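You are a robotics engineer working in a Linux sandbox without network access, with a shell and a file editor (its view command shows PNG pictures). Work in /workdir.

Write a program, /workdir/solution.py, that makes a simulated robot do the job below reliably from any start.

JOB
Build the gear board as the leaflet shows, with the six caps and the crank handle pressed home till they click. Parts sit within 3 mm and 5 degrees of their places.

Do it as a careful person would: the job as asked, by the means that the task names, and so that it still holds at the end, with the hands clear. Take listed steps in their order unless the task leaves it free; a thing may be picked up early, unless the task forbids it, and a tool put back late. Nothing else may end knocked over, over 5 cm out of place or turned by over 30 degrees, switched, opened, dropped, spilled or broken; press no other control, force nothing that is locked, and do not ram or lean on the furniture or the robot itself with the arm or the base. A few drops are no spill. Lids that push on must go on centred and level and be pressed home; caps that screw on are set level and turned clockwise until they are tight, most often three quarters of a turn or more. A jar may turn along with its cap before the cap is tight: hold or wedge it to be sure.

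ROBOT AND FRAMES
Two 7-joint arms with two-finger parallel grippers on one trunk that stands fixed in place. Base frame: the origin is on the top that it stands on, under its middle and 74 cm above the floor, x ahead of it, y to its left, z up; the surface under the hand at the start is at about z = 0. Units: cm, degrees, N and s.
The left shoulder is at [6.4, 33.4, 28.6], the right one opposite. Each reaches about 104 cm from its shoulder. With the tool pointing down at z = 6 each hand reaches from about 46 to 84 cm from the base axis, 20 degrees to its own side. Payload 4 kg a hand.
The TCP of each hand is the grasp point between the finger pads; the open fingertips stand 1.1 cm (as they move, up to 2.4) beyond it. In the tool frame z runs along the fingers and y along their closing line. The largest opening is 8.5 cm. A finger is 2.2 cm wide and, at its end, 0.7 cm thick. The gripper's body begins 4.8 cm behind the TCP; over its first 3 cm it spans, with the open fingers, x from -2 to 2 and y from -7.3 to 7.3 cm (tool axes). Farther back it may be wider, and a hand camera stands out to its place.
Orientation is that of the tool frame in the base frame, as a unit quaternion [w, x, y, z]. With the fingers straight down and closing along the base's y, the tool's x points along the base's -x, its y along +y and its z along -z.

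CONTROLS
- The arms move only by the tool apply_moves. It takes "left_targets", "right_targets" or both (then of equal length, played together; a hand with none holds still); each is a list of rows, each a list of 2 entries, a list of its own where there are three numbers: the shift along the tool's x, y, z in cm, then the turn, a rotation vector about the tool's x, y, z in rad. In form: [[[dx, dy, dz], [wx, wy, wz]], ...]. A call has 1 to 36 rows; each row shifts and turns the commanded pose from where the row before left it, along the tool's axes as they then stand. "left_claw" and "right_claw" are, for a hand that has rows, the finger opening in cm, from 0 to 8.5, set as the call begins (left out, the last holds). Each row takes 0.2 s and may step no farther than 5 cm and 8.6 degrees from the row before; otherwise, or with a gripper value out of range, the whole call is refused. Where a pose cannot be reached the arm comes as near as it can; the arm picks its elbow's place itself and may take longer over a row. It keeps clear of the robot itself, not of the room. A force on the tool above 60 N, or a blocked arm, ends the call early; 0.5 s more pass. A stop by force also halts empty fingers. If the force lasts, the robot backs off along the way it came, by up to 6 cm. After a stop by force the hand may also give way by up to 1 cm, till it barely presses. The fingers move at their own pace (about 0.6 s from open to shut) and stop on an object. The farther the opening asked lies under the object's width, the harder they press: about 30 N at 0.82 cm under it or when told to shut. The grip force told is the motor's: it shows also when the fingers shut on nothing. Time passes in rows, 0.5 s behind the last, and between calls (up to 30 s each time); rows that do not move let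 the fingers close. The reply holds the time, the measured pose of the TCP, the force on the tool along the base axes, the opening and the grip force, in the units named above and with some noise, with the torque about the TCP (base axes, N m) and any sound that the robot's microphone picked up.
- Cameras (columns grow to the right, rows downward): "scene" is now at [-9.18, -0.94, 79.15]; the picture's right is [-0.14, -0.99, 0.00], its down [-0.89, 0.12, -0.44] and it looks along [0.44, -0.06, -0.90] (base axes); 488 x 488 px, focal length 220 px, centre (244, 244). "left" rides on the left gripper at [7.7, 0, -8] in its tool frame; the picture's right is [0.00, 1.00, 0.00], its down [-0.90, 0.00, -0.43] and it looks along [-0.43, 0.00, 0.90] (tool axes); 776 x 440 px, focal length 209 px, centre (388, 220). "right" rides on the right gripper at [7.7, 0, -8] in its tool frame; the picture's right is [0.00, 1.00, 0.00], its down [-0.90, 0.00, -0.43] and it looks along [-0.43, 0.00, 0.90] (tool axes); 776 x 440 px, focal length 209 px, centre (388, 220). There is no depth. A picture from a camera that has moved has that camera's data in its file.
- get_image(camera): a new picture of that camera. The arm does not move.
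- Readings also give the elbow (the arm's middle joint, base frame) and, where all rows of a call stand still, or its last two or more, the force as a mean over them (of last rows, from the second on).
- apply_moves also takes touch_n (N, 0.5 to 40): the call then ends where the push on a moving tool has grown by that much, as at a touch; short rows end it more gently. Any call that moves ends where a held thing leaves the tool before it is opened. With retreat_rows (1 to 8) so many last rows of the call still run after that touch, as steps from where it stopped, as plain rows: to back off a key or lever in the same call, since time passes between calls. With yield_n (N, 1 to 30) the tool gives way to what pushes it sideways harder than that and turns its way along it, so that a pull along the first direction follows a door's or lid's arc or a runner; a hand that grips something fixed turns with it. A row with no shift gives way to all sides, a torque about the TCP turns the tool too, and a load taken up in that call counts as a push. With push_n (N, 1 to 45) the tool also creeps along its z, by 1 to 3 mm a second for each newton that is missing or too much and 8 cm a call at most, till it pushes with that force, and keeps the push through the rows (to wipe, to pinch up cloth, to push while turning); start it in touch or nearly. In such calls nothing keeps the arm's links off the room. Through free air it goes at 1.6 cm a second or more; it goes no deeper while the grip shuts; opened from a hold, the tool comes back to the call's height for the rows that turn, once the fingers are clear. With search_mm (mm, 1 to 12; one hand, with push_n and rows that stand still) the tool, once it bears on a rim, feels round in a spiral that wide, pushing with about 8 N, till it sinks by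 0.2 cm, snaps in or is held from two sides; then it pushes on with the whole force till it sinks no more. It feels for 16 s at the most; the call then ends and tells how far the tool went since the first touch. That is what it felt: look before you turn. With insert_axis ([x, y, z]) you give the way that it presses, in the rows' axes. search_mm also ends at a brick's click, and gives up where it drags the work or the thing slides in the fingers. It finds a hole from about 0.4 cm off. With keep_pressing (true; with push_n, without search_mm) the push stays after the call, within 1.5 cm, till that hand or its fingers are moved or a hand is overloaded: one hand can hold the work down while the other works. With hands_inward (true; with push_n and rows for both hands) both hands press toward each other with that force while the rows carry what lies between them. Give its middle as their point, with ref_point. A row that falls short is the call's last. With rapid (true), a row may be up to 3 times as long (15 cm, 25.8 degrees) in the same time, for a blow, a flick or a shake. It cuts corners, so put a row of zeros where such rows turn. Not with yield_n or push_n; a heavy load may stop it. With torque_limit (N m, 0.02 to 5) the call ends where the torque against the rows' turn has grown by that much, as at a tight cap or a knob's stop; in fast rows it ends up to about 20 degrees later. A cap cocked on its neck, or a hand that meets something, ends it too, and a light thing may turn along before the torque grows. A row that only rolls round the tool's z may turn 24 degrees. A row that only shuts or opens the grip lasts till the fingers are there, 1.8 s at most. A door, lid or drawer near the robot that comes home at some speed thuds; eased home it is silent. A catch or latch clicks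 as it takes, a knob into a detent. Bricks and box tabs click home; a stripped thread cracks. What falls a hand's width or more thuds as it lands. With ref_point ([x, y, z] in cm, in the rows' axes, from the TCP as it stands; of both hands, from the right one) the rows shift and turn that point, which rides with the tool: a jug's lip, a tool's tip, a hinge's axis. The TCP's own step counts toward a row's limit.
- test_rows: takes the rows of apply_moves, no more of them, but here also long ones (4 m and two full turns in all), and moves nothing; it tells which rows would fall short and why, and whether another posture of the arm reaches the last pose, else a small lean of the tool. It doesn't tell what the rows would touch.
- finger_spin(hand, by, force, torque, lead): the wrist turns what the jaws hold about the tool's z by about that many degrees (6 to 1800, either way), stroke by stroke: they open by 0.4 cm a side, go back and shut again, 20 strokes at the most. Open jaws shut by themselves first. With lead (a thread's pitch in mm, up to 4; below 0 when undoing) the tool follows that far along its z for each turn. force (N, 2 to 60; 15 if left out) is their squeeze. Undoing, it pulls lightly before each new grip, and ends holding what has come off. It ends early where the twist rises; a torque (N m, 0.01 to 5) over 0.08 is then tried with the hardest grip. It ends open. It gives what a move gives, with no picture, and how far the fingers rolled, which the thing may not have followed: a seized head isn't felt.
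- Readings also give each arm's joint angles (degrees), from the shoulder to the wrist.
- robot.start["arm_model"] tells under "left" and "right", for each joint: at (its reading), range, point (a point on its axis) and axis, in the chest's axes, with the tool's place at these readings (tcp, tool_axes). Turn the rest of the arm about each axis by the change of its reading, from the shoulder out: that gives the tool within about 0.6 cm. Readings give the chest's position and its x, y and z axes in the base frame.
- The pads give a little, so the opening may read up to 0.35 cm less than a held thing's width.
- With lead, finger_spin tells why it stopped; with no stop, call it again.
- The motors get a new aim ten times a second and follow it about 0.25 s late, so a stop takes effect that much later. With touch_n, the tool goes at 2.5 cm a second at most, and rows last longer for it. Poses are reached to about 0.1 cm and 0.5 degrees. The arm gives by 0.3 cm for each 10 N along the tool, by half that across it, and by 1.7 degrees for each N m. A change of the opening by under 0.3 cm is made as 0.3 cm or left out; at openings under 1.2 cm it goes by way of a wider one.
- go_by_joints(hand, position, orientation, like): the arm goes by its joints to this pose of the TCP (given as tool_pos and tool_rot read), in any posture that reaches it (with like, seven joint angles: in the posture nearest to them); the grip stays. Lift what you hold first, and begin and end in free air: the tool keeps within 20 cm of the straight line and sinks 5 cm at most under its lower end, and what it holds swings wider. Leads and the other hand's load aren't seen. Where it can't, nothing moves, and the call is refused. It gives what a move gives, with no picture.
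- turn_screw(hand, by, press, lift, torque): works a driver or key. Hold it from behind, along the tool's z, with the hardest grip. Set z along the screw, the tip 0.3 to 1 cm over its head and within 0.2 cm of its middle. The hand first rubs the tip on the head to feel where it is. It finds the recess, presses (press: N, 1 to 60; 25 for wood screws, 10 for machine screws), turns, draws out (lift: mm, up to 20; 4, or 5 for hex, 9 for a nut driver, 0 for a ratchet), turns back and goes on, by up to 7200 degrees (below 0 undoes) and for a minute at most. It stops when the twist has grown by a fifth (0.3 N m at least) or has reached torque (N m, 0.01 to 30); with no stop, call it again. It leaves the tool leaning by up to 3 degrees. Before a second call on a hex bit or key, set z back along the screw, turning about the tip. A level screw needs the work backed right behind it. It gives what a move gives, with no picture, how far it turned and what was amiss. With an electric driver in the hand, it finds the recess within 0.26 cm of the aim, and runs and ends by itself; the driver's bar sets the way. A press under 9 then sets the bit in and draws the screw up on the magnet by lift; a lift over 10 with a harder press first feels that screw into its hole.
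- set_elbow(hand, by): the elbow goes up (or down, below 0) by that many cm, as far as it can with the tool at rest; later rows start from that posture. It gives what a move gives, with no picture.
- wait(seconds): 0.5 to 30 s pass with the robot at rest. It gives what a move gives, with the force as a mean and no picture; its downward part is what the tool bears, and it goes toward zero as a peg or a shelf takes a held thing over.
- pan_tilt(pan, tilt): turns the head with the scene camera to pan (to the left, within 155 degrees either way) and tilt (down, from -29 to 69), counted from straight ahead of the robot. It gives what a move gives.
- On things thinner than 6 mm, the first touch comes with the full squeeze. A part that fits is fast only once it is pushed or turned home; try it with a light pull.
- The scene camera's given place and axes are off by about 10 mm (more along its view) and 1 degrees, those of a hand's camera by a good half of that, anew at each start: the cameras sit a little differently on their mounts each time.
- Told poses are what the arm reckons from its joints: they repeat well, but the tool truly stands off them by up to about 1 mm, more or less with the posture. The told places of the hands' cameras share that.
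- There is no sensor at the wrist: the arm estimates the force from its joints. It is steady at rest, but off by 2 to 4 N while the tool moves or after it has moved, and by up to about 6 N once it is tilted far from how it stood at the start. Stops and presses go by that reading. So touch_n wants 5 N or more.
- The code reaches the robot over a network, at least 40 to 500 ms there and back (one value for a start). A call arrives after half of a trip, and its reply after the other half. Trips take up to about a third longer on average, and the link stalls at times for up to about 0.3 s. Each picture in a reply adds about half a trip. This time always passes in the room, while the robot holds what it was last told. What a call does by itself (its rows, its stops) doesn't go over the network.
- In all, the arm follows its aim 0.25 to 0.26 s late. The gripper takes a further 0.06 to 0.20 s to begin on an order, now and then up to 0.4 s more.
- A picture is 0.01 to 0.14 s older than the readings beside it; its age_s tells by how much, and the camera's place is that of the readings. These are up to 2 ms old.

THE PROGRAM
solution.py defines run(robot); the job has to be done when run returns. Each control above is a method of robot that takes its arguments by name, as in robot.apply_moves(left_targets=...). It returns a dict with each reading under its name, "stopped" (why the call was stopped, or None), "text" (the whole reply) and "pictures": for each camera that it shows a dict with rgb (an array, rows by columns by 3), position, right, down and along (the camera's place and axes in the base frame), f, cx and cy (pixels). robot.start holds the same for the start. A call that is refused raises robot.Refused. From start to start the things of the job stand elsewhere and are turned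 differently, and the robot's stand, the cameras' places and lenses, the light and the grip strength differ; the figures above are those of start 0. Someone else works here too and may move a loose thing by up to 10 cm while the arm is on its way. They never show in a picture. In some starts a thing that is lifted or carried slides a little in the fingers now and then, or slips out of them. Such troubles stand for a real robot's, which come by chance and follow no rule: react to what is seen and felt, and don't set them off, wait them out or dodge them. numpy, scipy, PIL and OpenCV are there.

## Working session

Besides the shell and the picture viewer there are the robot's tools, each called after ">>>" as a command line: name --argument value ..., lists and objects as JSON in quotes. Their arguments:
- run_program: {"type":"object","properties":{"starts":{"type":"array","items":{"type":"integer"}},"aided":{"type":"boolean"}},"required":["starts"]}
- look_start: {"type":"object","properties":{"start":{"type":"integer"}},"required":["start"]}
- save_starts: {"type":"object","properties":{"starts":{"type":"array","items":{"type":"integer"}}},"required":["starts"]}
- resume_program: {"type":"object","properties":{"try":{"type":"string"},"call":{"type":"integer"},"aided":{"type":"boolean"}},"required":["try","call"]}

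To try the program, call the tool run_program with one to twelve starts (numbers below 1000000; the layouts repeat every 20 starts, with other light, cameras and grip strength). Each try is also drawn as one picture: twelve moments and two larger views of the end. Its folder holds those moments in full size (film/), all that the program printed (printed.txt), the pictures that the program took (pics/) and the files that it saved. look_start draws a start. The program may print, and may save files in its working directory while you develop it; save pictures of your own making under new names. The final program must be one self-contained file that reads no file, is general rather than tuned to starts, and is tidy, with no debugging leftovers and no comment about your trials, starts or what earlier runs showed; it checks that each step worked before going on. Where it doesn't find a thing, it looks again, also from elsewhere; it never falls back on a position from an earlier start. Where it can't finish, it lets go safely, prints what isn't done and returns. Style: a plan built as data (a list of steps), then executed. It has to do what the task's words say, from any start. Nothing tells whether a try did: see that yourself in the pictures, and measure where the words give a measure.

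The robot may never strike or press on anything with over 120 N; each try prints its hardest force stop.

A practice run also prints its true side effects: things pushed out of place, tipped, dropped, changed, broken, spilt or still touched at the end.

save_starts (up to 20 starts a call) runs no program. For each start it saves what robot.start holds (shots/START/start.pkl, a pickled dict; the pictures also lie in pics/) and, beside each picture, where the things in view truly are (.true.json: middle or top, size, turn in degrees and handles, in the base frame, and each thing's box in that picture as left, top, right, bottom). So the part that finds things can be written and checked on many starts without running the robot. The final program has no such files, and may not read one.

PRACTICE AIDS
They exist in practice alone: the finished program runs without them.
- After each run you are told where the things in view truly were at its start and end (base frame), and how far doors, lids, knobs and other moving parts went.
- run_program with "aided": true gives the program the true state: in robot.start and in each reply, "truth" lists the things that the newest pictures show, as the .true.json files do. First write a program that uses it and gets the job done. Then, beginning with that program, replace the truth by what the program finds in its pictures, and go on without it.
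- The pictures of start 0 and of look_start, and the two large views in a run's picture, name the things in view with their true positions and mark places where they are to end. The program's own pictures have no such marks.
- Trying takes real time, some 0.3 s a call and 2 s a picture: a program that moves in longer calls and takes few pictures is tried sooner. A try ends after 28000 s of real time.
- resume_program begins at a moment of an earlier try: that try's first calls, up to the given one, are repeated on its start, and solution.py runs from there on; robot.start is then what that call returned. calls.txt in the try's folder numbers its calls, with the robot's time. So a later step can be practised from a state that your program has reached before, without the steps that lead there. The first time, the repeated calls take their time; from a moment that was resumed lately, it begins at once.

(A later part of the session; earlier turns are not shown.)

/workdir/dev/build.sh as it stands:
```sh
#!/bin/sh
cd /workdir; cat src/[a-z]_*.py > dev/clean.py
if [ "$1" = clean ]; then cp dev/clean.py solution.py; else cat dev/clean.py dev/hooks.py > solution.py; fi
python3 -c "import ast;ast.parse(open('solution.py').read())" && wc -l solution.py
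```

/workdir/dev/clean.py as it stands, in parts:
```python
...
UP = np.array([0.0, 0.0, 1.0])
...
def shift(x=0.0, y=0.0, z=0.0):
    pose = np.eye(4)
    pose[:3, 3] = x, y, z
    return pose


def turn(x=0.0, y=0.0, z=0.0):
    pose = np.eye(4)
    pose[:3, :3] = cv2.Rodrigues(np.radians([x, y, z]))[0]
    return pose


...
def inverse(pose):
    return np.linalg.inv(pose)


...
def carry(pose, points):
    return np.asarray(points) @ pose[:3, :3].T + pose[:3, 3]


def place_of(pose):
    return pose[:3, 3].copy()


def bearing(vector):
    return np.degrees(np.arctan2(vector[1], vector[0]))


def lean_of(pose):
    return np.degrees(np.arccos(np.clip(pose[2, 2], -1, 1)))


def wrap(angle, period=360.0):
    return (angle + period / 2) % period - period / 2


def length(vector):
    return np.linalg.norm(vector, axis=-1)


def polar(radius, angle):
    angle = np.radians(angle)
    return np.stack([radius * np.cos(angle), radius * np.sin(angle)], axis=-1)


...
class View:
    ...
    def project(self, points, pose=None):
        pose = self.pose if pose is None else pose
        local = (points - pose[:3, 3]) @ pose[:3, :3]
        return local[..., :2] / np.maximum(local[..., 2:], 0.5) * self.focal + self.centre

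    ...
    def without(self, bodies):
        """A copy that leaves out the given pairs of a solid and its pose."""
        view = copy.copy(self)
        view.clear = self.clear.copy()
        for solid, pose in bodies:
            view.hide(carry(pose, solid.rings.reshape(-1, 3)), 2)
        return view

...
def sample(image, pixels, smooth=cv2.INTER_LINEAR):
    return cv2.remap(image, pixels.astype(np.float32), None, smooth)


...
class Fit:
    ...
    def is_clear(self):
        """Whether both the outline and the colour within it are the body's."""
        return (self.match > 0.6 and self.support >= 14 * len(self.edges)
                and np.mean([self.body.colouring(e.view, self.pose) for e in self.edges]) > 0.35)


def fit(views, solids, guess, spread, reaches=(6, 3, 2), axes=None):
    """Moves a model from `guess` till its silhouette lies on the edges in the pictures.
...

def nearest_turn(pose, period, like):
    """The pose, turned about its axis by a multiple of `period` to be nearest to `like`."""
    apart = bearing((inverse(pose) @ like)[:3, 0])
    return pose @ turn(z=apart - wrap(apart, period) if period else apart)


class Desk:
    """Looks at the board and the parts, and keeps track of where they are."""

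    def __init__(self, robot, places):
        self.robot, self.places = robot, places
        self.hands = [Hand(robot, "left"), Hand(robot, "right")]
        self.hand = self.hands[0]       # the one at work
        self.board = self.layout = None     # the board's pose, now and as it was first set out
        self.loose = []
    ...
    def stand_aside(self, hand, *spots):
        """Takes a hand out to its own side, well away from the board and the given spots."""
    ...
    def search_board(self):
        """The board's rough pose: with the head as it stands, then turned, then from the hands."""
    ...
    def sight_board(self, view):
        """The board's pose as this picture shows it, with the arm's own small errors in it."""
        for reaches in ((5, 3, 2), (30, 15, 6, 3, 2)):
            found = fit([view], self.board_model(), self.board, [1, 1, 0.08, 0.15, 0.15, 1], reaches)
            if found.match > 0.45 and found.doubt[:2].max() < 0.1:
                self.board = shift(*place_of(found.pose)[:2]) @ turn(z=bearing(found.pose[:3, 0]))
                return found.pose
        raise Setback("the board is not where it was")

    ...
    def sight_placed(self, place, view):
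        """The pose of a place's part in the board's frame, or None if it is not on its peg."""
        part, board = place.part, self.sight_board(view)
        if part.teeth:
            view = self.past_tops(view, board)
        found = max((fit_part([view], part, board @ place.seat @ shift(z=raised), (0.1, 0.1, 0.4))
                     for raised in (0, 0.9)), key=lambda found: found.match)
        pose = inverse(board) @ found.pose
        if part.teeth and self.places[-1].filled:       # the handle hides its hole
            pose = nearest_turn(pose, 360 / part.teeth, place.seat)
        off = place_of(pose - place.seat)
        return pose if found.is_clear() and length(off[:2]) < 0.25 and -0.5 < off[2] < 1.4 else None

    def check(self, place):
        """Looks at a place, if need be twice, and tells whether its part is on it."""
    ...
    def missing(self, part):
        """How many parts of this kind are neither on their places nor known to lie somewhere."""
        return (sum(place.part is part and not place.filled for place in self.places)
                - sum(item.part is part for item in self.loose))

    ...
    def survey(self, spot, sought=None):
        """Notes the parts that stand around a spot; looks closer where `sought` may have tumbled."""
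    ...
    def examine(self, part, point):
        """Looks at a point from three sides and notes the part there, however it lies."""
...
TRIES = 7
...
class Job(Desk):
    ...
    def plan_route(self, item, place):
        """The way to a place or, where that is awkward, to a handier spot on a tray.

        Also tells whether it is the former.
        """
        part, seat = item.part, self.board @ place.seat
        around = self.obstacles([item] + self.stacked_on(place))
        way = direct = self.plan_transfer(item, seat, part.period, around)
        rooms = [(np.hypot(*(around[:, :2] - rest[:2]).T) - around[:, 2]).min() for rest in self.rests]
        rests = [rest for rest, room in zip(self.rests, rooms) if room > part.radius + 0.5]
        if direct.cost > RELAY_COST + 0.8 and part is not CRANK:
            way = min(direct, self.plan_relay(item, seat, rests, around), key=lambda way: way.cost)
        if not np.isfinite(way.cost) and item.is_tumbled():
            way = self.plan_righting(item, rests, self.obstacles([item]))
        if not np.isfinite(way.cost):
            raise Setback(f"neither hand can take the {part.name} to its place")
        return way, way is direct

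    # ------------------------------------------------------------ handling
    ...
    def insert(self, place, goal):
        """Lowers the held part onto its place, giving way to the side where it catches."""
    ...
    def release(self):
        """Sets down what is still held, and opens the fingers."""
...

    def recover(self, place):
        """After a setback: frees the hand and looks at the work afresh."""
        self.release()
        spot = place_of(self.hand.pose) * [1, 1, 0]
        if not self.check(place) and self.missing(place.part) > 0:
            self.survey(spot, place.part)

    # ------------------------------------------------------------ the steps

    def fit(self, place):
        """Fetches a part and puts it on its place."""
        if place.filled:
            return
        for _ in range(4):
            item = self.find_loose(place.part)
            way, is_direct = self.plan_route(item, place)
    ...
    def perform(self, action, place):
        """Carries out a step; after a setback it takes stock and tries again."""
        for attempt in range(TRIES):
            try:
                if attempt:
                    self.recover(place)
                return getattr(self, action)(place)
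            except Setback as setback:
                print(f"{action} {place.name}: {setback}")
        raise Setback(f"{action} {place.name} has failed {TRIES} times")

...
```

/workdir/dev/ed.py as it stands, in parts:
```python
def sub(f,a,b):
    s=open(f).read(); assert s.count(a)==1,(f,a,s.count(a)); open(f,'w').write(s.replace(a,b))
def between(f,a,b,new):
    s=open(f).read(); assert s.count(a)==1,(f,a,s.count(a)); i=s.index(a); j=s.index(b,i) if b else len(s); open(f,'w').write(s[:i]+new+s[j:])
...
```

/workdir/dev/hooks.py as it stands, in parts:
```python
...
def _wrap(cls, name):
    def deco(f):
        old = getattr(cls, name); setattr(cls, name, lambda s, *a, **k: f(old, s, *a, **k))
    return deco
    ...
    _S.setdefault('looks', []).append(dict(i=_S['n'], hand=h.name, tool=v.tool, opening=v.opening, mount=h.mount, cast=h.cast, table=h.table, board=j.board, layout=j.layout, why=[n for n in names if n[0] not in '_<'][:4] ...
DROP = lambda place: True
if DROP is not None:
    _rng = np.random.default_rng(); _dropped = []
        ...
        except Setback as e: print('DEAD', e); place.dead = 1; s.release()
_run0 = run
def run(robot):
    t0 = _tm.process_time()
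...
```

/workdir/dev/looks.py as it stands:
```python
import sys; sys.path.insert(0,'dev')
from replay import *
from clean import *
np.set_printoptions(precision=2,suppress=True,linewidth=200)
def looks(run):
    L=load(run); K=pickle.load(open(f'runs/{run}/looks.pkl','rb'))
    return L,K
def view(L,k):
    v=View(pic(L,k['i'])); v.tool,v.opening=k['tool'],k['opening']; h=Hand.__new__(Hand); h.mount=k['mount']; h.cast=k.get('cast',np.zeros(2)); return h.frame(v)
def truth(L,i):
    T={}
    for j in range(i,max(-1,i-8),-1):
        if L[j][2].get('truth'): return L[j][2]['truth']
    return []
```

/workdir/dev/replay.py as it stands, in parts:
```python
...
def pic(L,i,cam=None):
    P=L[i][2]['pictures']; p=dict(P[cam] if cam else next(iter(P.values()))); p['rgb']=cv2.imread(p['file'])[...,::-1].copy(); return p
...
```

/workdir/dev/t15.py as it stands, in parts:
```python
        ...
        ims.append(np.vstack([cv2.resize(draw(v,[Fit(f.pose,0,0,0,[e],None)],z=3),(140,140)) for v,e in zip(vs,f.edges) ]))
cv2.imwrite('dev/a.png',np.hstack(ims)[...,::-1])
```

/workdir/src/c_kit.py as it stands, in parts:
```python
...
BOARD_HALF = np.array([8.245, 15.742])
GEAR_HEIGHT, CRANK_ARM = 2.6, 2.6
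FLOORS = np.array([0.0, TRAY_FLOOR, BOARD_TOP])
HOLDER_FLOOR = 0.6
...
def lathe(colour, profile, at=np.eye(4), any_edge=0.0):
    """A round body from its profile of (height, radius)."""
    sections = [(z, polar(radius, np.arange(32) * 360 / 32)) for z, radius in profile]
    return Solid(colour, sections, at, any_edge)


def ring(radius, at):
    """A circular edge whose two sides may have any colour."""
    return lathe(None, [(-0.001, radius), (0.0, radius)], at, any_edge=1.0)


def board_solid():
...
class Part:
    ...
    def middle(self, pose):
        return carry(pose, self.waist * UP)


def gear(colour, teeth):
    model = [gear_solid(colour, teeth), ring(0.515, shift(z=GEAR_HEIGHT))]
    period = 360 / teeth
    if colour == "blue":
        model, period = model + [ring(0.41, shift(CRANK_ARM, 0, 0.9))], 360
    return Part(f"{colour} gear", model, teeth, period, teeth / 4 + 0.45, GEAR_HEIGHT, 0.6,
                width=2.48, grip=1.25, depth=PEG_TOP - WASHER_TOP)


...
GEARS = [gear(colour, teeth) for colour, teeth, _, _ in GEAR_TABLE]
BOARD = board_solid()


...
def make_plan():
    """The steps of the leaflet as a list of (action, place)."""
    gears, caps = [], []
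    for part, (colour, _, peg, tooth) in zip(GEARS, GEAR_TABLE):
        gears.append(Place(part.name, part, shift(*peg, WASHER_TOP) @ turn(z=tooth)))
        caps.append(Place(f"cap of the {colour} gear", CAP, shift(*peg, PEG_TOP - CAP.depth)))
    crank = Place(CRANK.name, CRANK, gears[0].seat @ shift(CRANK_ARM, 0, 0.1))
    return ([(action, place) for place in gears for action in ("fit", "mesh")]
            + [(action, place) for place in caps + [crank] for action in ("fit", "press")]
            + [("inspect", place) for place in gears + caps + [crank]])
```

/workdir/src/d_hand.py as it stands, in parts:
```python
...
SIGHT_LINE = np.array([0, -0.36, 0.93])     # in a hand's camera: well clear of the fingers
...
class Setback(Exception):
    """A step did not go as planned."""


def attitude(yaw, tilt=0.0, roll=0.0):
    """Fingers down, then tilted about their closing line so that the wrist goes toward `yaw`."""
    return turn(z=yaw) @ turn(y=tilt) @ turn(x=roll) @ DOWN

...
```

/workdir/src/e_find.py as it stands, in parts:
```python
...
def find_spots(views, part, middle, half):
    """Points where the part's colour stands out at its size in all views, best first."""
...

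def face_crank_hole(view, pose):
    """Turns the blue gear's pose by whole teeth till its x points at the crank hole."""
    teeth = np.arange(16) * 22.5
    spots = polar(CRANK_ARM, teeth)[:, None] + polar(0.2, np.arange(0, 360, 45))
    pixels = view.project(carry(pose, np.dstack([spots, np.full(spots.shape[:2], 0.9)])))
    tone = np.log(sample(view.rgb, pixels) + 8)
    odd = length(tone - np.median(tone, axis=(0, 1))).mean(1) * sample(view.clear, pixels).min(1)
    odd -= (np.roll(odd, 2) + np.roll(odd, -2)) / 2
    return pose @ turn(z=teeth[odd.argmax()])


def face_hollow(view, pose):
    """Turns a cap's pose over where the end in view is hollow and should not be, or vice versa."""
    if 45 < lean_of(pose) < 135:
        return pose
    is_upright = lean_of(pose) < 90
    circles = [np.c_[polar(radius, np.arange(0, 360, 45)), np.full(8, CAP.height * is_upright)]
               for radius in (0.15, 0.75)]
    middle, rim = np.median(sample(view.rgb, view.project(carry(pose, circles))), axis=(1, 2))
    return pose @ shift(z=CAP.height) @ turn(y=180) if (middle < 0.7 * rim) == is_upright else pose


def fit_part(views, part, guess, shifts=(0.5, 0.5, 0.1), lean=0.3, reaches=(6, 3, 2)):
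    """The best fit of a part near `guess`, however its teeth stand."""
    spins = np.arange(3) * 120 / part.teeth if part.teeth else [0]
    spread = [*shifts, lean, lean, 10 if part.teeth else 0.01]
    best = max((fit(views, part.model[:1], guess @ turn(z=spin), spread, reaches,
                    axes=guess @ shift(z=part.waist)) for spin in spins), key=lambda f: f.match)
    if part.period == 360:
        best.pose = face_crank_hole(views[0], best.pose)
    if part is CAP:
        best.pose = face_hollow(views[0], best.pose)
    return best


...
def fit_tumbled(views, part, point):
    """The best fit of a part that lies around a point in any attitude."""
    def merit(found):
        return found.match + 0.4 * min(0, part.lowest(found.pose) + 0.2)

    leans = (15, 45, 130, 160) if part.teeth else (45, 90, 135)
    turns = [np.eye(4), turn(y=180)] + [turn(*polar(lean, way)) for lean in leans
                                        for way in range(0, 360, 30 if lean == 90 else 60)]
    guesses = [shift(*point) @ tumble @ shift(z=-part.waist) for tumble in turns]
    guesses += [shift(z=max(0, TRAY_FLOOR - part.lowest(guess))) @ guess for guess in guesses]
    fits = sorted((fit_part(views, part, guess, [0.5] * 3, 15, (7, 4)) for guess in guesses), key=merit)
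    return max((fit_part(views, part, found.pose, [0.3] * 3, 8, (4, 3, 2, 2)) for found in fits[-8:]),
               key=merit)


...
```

```bash
cd /workdir && cat > dev/t17.py <<'E'
from looks import *
run=sys.argv[1]; L,K=looks(run); lo,hi=int(sys.argv[2]),int(sys.argv[3]); name=sys.argv[4]
ims=[]
for k in K:
    if lo<=k['i']<=hi and k['why'][0] in ('look_at','take') and ('examine' in k['why'] or 'take' in k['why']):
        v=view(L,k); t=[t for t in truth(L,k['i']) if t['name']==name]
        if not t: continue
        c=v.project(np.array(t[0]['centre'])); im=pic(L,k['i'])['rgb']; r=int(5.5*v.focal/length(np.array(t[0]['centre'])-v.pose[:3,3]))
        im=cv2.getRectSubPix(np.ascontiguousarray(im),(2*r,2*r),tuple(map(float,c))); im=cv2.resize(im,(300,300),interpolation=cv2.INTER_CUBIC); cv2.putText(im,str(k['i']),(4,16),0,.6,(255,0,255),2); ims.append(im); print(k['i'],k['why'],t[0])
ims=ims[:12]
while len(ims)%4: ims.append(ims[0]*0)
cv2.imwrite('dev/a.png',np.vstack([np.hstack(ims[i:i+4]) for i in range(0,len(ims),4)])[...,::-1])
E
python3 dev/t17.py 016_start20 58 96 'blue gear' | cut -c1-250
```

```text
63 ['look_at', 'examine', 'survey', 'recover'] {'name': 'blue gear', 'centre': [34.9, 15.3, 2.3], 'size': [8.9, 8.9, 2.6], 'yaw': -81.0, 'tilt': 8, 'foot_top_z': [0.4, 4.2]}
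65 ['look_at', 'examine', 'survey', 'recover'] {'name': 'blue gear', 'centre': [34.9, 15.3, 2.3], 'size': [8.9, 8.9, 2.6], 'yaw': -81.0, 'tilt': 8, 'foot_top_z': [0.4, 4.2]}
67 ['look_at', 'examine', 'survey', 'recover'] {'name': 'blue gear', 'centre': [34.9, 15.3, 2.3], 'size': [8.9, 8.9, 2.6], 'yaw': -81.0, 'tilt': 8, 'foot_top_z': [0.4, 4.2]}
69 ['look_at', 'take', 'fit', 'perform'] {'name': 'blue gear', 'centre': [34.9, 15.3, 2.3], 'size': [8.9, 8.9, 2.6], 'yaw': -81.0, 'tilt': 8, 'foot_top_z': [0.4, 4.2]}
72 ['take', 'fit', 'perform', 'run'] {'name': 'blue gear', 'centre': [34.9, 15.3, 2.3], 'size': [8.9, 8.9, 2.6], 'yaw': -81.0, 'tilt': 8, 'foot_top_z': [0.4, 4.2]}
81 ['look_at', 'take', 'fit', 'perform'] {'name': 'blue gear', 'centre': [34.9, 15.3, 2.3], 'size': [8.9, 8.9, 2.6], 'yaw': -81.0, 'tilt': 8, 'foot_top_z': [0.4, 4.2]}
89 ['look_at', 'take', 'fit', 'perform'] {'name': 'blue gear', 'centre': [34.9, 15.3, 2.3], 'size': [8.9, 8.9, 2.6], 'yaw': -81.0, 'tilt': 8, 'foot_top_z': [0.4, 4.2]}
92 ['take', 'fit', 'perform', 'run'] {'name': 'blue gear', 'centre': [34.9, 15.3, 2.3], 'size': [8.9, 8.9, 2.6], 'yaw': -81.0, 'tilt': 8, 'foot_top_z': [0.4, 4.2]}
```

View /workdir/dev/a.png

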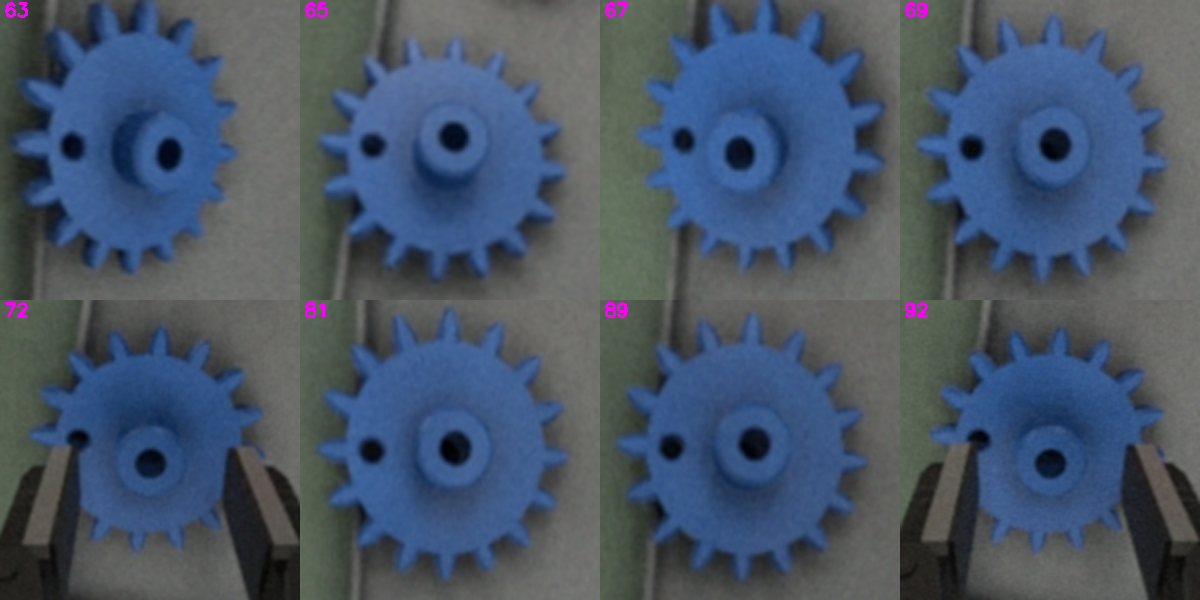

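```bash
cd /workdir && cat > dev/t18.py <<'E'
from looks import *
import glob,os
B=GEARS[0]
def oddness(view,pose):
    teeth = np.arange(16) * 22.5
    spots = polar(CRANK_ARM, teeth)[:, None] + polar(0.2, np.arange(0, 360, 45))
    pixels = view.project(carry(pose, np.dstack([spots, np.full(spots.shape[:2], 0.9)])))
    tone = np.log(sample(view.rgb, pixels) + 8)
    cl=sample(view.clear, pixels).min(1)
    odd = length(tone - np.median(tone, axis=(0, 1))).mean(1) * cl
    return odd-(np.roll(odd, 2) + np.roll(odd, -2)) / 2, cl
for run in sorted(os.path.basename(r) for r in glob.glob('runs/01[46]_*')):
    L,K=looks(run); o=[]
    for k in K:
        if k['held'] is not None or k['why'][0] not in('look_at','take') or k['filled'][1] : continue
        ts=[t for t in truth(L,k['i']) if t['name']=='blue gear']
        if not ts or ts[0]['tilt']>1: continue
        t=ts[0]; v=view(L,k); g=shift(*np.array(t['centre'])-1.3*UP)@turn(z=t['yaw'])
        f=fit([v],B.model[:1],g,[.3,.3,.1,.3,.3,5])
        if not f.is_clear(): continue
        d,cl=oddness(v,f.pose); o.append(f"{k['why'][0][0]}{k['why'][1][0]}:{d[0]:.2f}/{d[1:].max():.2f}{'' if cl[0]>.9 else 'h'}")
    print(run,' '.join(o[:12]))
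E
python3 dev/t18.py; python3 dev/t17.py 016_start22 58 72 'blue gear' | cut -c1-250
```

```text
014_start11 lc:1.48/0.08 lc:2.25/0.07 lc:1.57/0.36 lc:0.76/0.63 lc:2.01/0.10 lc:1.80/0.69 lc:1.81/0.06 lc:2.20/0.03 lc:0.00/0.00h lc:-0.69/1.32 lc:2.44/0.70 ls:0.76/0.11
014_start12 lc:2.53/0.13 lc:2.86/0.05 lc:2.02/0.17 lc:1.13/1.18 lc:2.68/0.05 ls:0.43/0.08 ls:2.20/0.05 ls:1.86/0.07 lt:1.80/0.08 tf:2.67/0.16 lc:2.03/0.08 lc:2.41/0.05
014_start13 lc:0.00/0.00h lc:2.23/0.11 lc:2.37/2.04 lc:2.09/0.09 ls:0.88/0.17 ls:1.44/0.03 ls:1.20/0.05 lt:1.57/0.04 tf:-0.14/0.18h lc:0.78/0.91 lc:0.00/0.06h ls:1.40/0.03
014_start14 lc:2.20/0.11 lc:2.77/0.10 lc:2.05/0.82 lc:0.87/0.10 lc:1.73/0.10 lc:2.67/0.09 lc:1.70/0.03 lc:2.66/1.67 lc:2.75/0.44 ls:-0.06/0.07h ls:0.67/0.15 ls:1.56/0.04
014_start6 lc:-0.03/0.40 lc:1.73/0.08 lc:2.23/0.12 lc:1.53/0.06 lc:2.75/1.30 lc:2.50/0.12 ls:2.32/1.26 ls:0.80/0.09 ls:1.68/0.06 ls:1.93/0.08 lt:2.32/0.11 tf:2.57/0.16
014_start7 lc:2.21/0.10 lc:2.64/0.12 lc:1.88/0.34 lc:1.32/0.11 lc:2.67/1.46 lc:2.27/0.30 ls:-0.02/1.48h ls:0.56/0.15 ls:1.31/0.06 ls:1.49/0.05 lt:1.58/0.04 tf:1.90/0.22
014_start8 lc:1.83/0.12 lc:2.44/0.10 lc:1.88/0.25 lc:0.00/0.00h lc:1.78/0.07 lc:2.02/2.33 ls:0.00/0.00h ls:0.59/0.29 ls:1.01/0.05 ls:1.01/0.06 lt:1.46/0.04 tf:1.83/0.16
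014_start9 lc:2.51/0.08 lc:2.85/0.08 lc:2.18/0.15 lc:1.44/1.13 lc:2.83/0.38 lc:2.49/1.22 lc:2.41/0.04 lc:2.37/0.05 lc:0.00/0.74h ls:0.62/0.04 ls:1.44/0.02 ls:1.49/0.03
016_start20 lc:0.00/0.00h lc:1.97/0.33 lc:2.01/2.38 lc:1.59/0.05 lc:2.43/0.04 lc:0.00/0.00h ls:2.12/0.24 ls:0.46/0.17 ls:1.33/0.06 ls:1.30/0.03 lt:1.61/0.04 tf:2.00/0.17
016_start22 lc:2.21/0.06 lc:3.03/0.04 lc:1.48/0.95 lc:2.63/0.07 ls:0.68/0.10 ls:1.30/0.06 ls:1.45/0.05 lt:1.26/0.07 tf:1.99/0.05
016_start23 lc:2.61/0.15 lc:2.82/0.13 lc:2.28/0.11 lc:2.48/2.33 lc:1.72/0.07 lc:0.00/0.00h ls:1.00/0.13 ls:1.20/0.07 ls:1.39/0.06 lt:1.43/0.05 tf:1.90/0.15 lc:1.83/0.08
016_start24 lc:2.36/0.12 lc:-0.62/1.22h lc:1.92/0.08 lc:1.27/0.08 lc:-0.02/0.05h lc:0.00/0.00h lc:1.92/1.14 lc:2.04/0.40 ls:0.41/0.14 ls:1.54/0.08 ls:1.35/0.13 lt:1.65/0.14
65 ['look_at', 'examine', 'survey', 'recover'] {'name': 'blue gear', 'centre': [31.0, 23.0, 5.5], 'size': [8.9, 8.9, 2.6], 'yaw': -81.0, 'tilt': 29, 'foot_top_z': [1.4, 9.6]}
67 ['look_at', 'examine', 'survey', 'recover'] {'name': 'blue gear', 'centre': [31.0, 23.0, 5.5], 'size': [8.9, 8.9, 2.6], 'yaw': -81.0, 'tilt': 29, 'foot_top_z': [1.4, 9.6]}
69 ['look_at', 'examine', 'survey', 'recover'] {'name': 'blue gear', 'centre': [31.0, 23.0, 5.5], 'size': [8.9, 8.9, 2.6], 'yaw': -81.0, 'tilt': 29, 'foot_top_z': [1.4, 9.6]}
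```

View /workdir/dev/a.png

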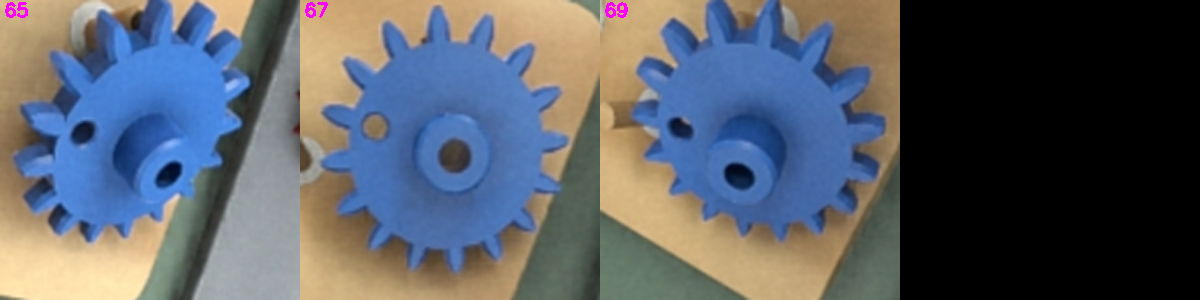

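```bash
cd /workdir && cat dev/ed.py && cat > /tmp/e1.py <<'E'
import sys; sys.path.insert(0,'dev')
from ed import *
between(F,'def face_crank_hole','def face_hollow','''def hole_contrast(views, pose, radius):
    """How much a hole about the origin of a pose stands out from the face around it."""
    circles = [np.c_[polar(share * radius, np.arange(0, 360, 45)), np.zeros(8)] for share in (0.4, 1.6)]
    contrasts = []
    for view in views:
        pixels = view.project(carry(pose, circles))
        within, around = np.log(sample(view.rgb, pixels) + 8)
        contrasts.append(length(within - np.median(around, axis=0)).mean() * sample(view.clear, pixels)[0].min())
    return np.mean(contrasts)


def face_crank_hole(views, pose):
    """Turns the blue gear's pose by whole teeth till its x points at the crank hole, if that shows."""
    views = [view.without([(HUB, pose)]) for view in views]
    poses = [pose @ turn(z=tooth) for tooth in np.arange(0, 360, 22.5)]
    contrasts = [hole_contrast(views, turned @ CRANK_HOLE, 0.41) for turned in poses]
    return poses[np.argmax(contrasts)] if max(contrasts) > 0.3 else pose


def face_bore(views, part, found):
    """Of a gear's fit and that of the gear turned over, the one whose bore shows where it should."""
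    def merit(candidate):
        end = shift(z=GEAR_HEIGHT * (lean_of(candidate.pose) < 90))
        return candidate.match + 0.2 * min(1, hole_contrast(views, candidate.pose @ end, 0.515))

    overturned = found.pose @ shift(z=1.0) @ turn(x=180)
    return max(found, fit_part(views, part, overturned, [0.3] * 3, 8, (4, 3, 2, 2)), key=merit)


''')
sub(F,'''        best.pose = face_crank_hole(views[0], best.pose)''','''        best.pose = face_crank_hole(views, nearest_turn(best.pose, 360 / part.teeth, guess))''')
sub(F,'''    return max((fit_part(views, part, found.pose, [0.3] * 3, 8, (4, 3, 2, 2)) for found in fits[-8:]),
               key=merit)
''','''    best = max((fit_part(views, part, found.pose, [0.3] * 3, 8, (4, 3, 2, 2)) for found in fits[-8:]),
               key=merit)
    return face_bore(views, part, best) if part.teeth else best
''')
between(D,'def nearest_turn','class Desk','')
sub(A,'''def length(vector):''','''def nearest_turn(pose, period, like):
    """The pose, turned about its axis by a multiple of `period` to be nearest to `like`."""
    apart = bearing((inverse(pose) @ like)[:3, 0])
    return pose @ turn(z=apart - wrap(apart, period) if period else apart)


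def length(vector):''')
sub(C,'''GEAR_HEIGHT, CRANK_ARM = 2.6, 2.6
''','''GEAR_HEIGHT = 2.6
CRANK_HOLE = shift(2.6, 0, 0.9)     # on the blue gear
''')
sub(C,'ring(0.41, shift(CRANK_ARM, 0, 0.9))','ring(0.41, CRANK_HOLE)')
sub(C,'gears[0].seat @ shift(CRANK_ARM, 0, 0.1)','gears[0].seat @ CRANK_HOLE @ shift(z=-0.8)')
sub(C,'BOARD = board_solid()\n','HUB = lathe(None, [(1.0, 1.21), (GEAR_HEIGHT, 1.21)])\nBOARD = board_solid()\n')
sub(D,'''        if part.teeth and self.places[-1].filled:       # the handle hides its hole
''','''        if part.teeth and self.places[-1].filled:       # the handle hides its hole
''')
E
python3 /tmp/e1.py && dev/build.sh && cat > dev/t18.py <<'E'
from looks import *
import glob,os
B=GEARS[0]
for run in sorted(os.path.basename(r) for r in glob.glob('runs/01[46]_*')):
    L,K=looks(run); o=[]
    for k in K:
        if k['held'] is not None or k['why'][0] not in('look_at','take') or k['filled'][12] : continue
        if k['why'][1]=='calibrate' or k['why'][1]=='check' and k['filled'][1]: continue
        ts=[t for t in truth(L,k['i']) if t['name']=='blue gear']
        if not ts or ts[0]['tilt']>1: continue
        t=ts[0]; v=view(L,k); g=shift(*np.array(t['centre'])-1.3*UP)@turn(z=t['yaw'])
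        if length(place_of(g-v.pose)[:2])>20: continue
        f=fit([v],B.model[:1],g,[.3,.3,.1,.3,.3,5])
        if not f.is_clear(): continue
        vs=[v.without([(HUB,f.pose)])]
        d=np.array([hole_contrast(vs,f.pose@turn(z=a)@CRANK_HOLE,.41) for a in np.arange(0,360,22.5)]); o.append(f"{k['why'][0][0]}{k['why'][1][0]}:{d[0]:.2f}/{d[1:].max():.2f}")
    print(run,' '.join(o[:12]))
E
python3 dev/t18.py; cat dev/t15.py
```

```text
def sub(f,a,b):
    s=open(f).read(); assert s.count(a)==1,(f,a,s.count(a)); open(f,'w').write(s.replace(a,b))
def between(f,a,b,new):
    s=open(f).read(); assert s.count(a)==1,(f,a,s.count(a)); i=s.index(a); j=s.index(b,i) if b else len(s); open(f,'w').write(s[:i]+new+s[j:])
D='src/f_desk.py'
A,V,C,H,F,J,K='src/a_head.py','src/b_vision.py','src/c_kit.py','src/d_hand.py','src/e_find.py','src/g_job.py','dev/hooks.py'
1634 solution.py
014_start11 ls:1.32/0.09 ls:1.52/0.08 lt:1.68/0.07 tf:2.54/0.11 lc:2.48/0.05 lc:2.88/0.06 lt:0.00/0.04 tf:2.06/0.05
014_start12 ls:2.26/0.05 ls:1.96/0.05 lt:1.91/0.07 tf:2.79/0.09 lc:2.39/0.05 lc:2.64/0.05 lt:2.28/0.15 tf:2.17/0.05
014_start13 ls:1.45/0.03 ls:1.19/0.04 lt:1.60/0.04 tf:0.00/0.09 lc:2.95/0.03 lc:0.00/0.02 ls:1.47/0.06 ls:1.36/0.05 lt:1.47/0.05 tf:0.00/0.06 lc:0.00/0.03 lc:0.00/0.03
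014_start14 ls:1.66/0.04 ls:1.78/0.04 lt:1.46/0.04 tf:2.32/0.12 lc:2.23/0.05 lc:2.64/0.04 lt:2.03/0.04 tf:1.95/0.03 ls:1.74/0.06 tf:0.00/0.04
014_start6 ls:0.67/0.04 ls:2.14/0.07 lt:2.47/0.04 tf:2.61/0.09 lc:2.26/0.07 lc:2.57/0.05 lt:2.04/0.12 tf:2.17/0.06
014_start7 ls:1.42/0.04 ls:1.69/0.04 lt:1.62/0.05 tf:2.03/0.12 lc:2.28/0.06 lc:2.67/0.04 lt:2.03/0.06 tf:1.98/0.04
014_start8 ls:0.78/0.05 ls:1.10/0.06 lt:1.53/0.06 tf:2.09/0.09 lc:2.20/0.06 lc:1.98/0.05 ls:0.97/0.03 ls:1.34/0.06 lt:1.55/0.06 tf:2.04/0.13 lc:2.13/0.07 lc:2.42/0.04
014_start9 ls:1.60/0.05 ls:1.61/0.07 lt:1.46/0.06 tf:2.42/0.08 lc:2.37/0.04 lc:2.84/0.05 lt:0.00/0.00 tf:2.06/0.04
016_start20 ls:1.53/0.09 ls:1.41/0.06 lt:1.70/0.08 tf:2.25/0.10
016_start22 ls:1.39/0.04 ls:1.53/0.05 lt:1.37/0.07 tf:2.15/0.09 le:3.03/0.09 le:2.29/0.09 ls:0.00/0.00 le:2.09/0.11 le:0.00/0.04 le:0.00/0.09 ls:1.50/0.10 ls:1.86/0.08
016_start23 ls:1.19/0.06 ls:1.59/0.06 lt:1.46/0.07 tf:2.11/0.16 lc:1.98/0.08 lc:2.05/0.05 ls:1.60/0.08 ls:1.49/0.05 lt:1.44/0.05 tf:2.26/0.14 lc:1.97/0.04 lc:2.48/0.05
016_start24 ls:1.76/0.07 ls:1.44/0.07 lt:1.69/0.06 tf:2.04/0.13 lc:2.18/0.05 lc:2.21/0.07 ls:1.20/0.09 ls:1.43/0.06 lt:1.59/0.06 tf:2.25/0.11 lc:2.25/0.04 lc:2.73/0.08
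from looks import *
import time
P={p.name:p for p in GEARS+[CRANK]}; P['peg cap']=CAP; LL={}; ims=[]
for run,ks,t in pickle.load(open('dev/tumbled.pkl','rb')):
    L=LL.setdefault(run,None) or load(run); LL[run]=L; vs=[view(L,k) for k in ks]; part=P[t['name']]; t0=time.time()
    pts=find_spots(vs,part,np.array(t['centre']),2.5)
    if not len(pts): print(run,t['name'],'no spot'); continue
    f=fit_tumbled(vs,part,pts[0]); c=carry(f.pose,part.height/2*UP)
    print(run[-2:],ks[0]['i'],t['name'][:7],t['centre'],t['tilt'],'| err',c-t['centre'],'lean',round(lean_of(f.pose)),'hd',round(bearing(f.pose[:3,2])),t['yaw'],f"m {f.match:.2f}",f.is_clear(),round(time.time()-t0,1))
    if not part.teeth:
        ims.append(np.vstack([cv2.resize(draw(v,[Fit(f.pose,0,0,0,[e],None)],z=3),(140,140)) for v,e in zip(vs,f.edges) ]))
cv2.imwrite('dev/a.png',np.hstack(ims)[...,::-1])
```

```bash
cd /workdir && cat > dev/t19.py <<'E'
from looks import *
import time,glob,os
P={p.name:p for p in GEARS}
for run in sys.argv[1:]:
    L,K=looks(run); E=[k for k in K if k['why'][1]=='examine']; seen=set()
    for a in range(0,len(E)-2,3):
        ks=E[a:a+3]; vs=[view(L,k) for k in ks]
        v=vs[1]; d=v.pose[:3,:3]@SIGHT_LINE; spot=v.pose[:3,3]+19*d
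        ts=[t for t in truth(L,ks[1]['i']) if t['name'] in P and length(np.array(t['centre'][:2])-spot[:2])<4 and t['tilt']>2]
        for t in ts:
            key=(t['name'],tuple(np.round(t['centre'])))
            if key in seen: continue
            seen.add(key); part=P[t['name']]; t0=time.time()
            pts=find_spots(vs,part,np.array(t['centre']),3)
            if not len(pts): print(run,t['name'],'no spot'); continue
            f=fit_tumbled(vs,part,pts[0]); c=carry(f.pose,part.height/2*UP)
            print(run[-2:],ks[0]['i'],t['name'][:7],t['centre'],t['tilt'],'| err',c-t['centre'],'lean',round(lean_of(f.pose)),f"m {f.match:.2f}",f.is_clear(),round(time.time()-t0,1))
E
python3 dev/t19.py 016_start20 016_start22 & python3 dev/t19.py 016_start23 016_start24 > /tmp/o2; wait; cat /tmp/o2
```

```text
20 63 blue ge [34.9, 15.3, 2.3] 8 | err [ 0.03 -0.02 -0.1 ] lean 8 m 0.87 True 2.5
20 196 green g [29.8, -11.8, 5.5] 41 | err [ 0.13  0.02 -0.09] lean 42 m 0.91 True 2.0
20 246 red gea [26.6, 8.5, 2.0] 16 | err [0.02 0.02 0.04] lean 16 m 0.92 True 2.0
20 342 orange  [27.3, -17.4, 5.4] 47 | err [ 0.09 -0.04 -0.08] lean 46 m 0.88 True 2.1
22 65 blue ge [31.0, 23.0, 5.5] 29 | err [ 0.1   0.01 -0.02] lean 29 m 0.96 True 2.7
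22 125 yellow  [42.8, 24.8, 1.7] 126 | err [ 0.03 -0.07  0.07] lean 126 m 0.96 True 1.9
22 152 yellow  [34.6, 39.0, 2.2] 121 | err [ 0.05 -0.07 -0.1 ] lean 120 m 0.92 True 1.8
22 263 red gea [33.8, 12.3, 4.8] 30 | err [ 0.02 -0.1  -0.02] lean 30 m 0.89 True 2.0
22 310 purple  [35.9, 0.9, 4.1] 131 | err [ 0.05 -0.12 -0.06] lean 132 m 0.91 True 2.0
22 375 orange  [26.1, 19.2, 5.5] 48 | err [ 0.07 -0.1  -0.03] lean 47 m 0.86 True 2.2
23 154 green g [31.1, -39.5, 2.2] 9 | err [-0.03  0.02 -0.09] lean 9 m 0.85 True 2.1
23 204 red gea [21.5, 3.9, 2.6] 107 | err [ 0.01 -0.05 -0.21] lean 106 m 0.76 True 1.9
23 274 purple  [25.9, -24.3, 4.1] 131 | err [-0.06  0.15 -0.16] lean 131 m 0.81 True 2.1
23 357 orange  [22.9, 0.6, 2.7] 32 | err [ 0.01 -0.02 -0.07] lean 31 m 0.86 True 2.2
24 157 green g [38.1, -38.1, 2.4] 12 | err [-0.03  0.06 -0.03] lean 12 m 0.84 True 2.3
24 207 red gea [34.4, -18.1, 5.4] 55 | err [-0.02  0.04 -0.09] lean 56 m 0.87 True 2.1
24 255 purple  [30.0, -26.8, 4.0] 129 | err [-0.05  0.03  0.05] lean 129 m 0.87 True 2.0
24 334 orange  [27.0, -21.5, 5.4] 44 | err [-0.06 -0.04 -0.04] lean 43 m 0.92 True 2.0
```

```bash
cd /workdir && cat > /tmp/e2.py <<'E'
import sys; sys.path.insert(0,'dev')
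from ed import *
sub(H,'''    """A step did not go as planned."""
''','''    """A step did not go as planned."""


class BoardLost(Setback):
    """The board does not show where it was last seen."""
''')
sub(D,'raise Setback("the board is not where it was")','raise BoardLost("the board is not where it was")')
between(J,'    def recover(self, place):','    # ------------------------------------------------------------ the steps','''    def recover(self, place, setback):
        """After a setback: frees the hand and looks at the work afresh."""
        self.release()
        spot = place_of(self.hand.pose) * [1, 1, 0]
        if isinstance(setback, BoardLost):
            for hand in self.hands:
                self.stand_aside(hand)
            self.board = nearest_turn(self.search_board(), 180, self.board)
        if not self.check(place) and self.missing(place.part) > 0:
            self.survey(spot, place.part)

''')
between(J,'        for attempt in range(TRIES):','        raise Setback(f"{action} {place.name} has failed','''        trouble = None
        for _ in range(TRIES):
            try:
                if trouble:
                    self.recover(place, trouble)
                return getattr(self, action)(place)
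            except Setback as setback:
                print(f"{action} {place.name}: {setback}")
                trouble = setback
''')
sub(J,'''        if not np.isfinite(way.cost):
            raise Setback(f"neither hand can take''','''        if not np.isfinite(way.cost):
            self.loose.remove(item)
            self.examine(part, part.middle(item.pose))
            raise Setback(f"neither hand can take''')
sub(K,'DROP = lambda place: True','DROP = lambda place: True\nSTOP = 4')
sub(K,'''_run0 = run
''','''if STOP:
    @_wrap(Job, 'perform')
    def _(old, s, action, place):
        if s.places.index(place) < STOP // 2 and action != 'inspect': old(s, action, place)
_run0 = run
''')
E
python3 /tmp/e2.py && dev/build.sh
```

```text
1651 solution.py
```

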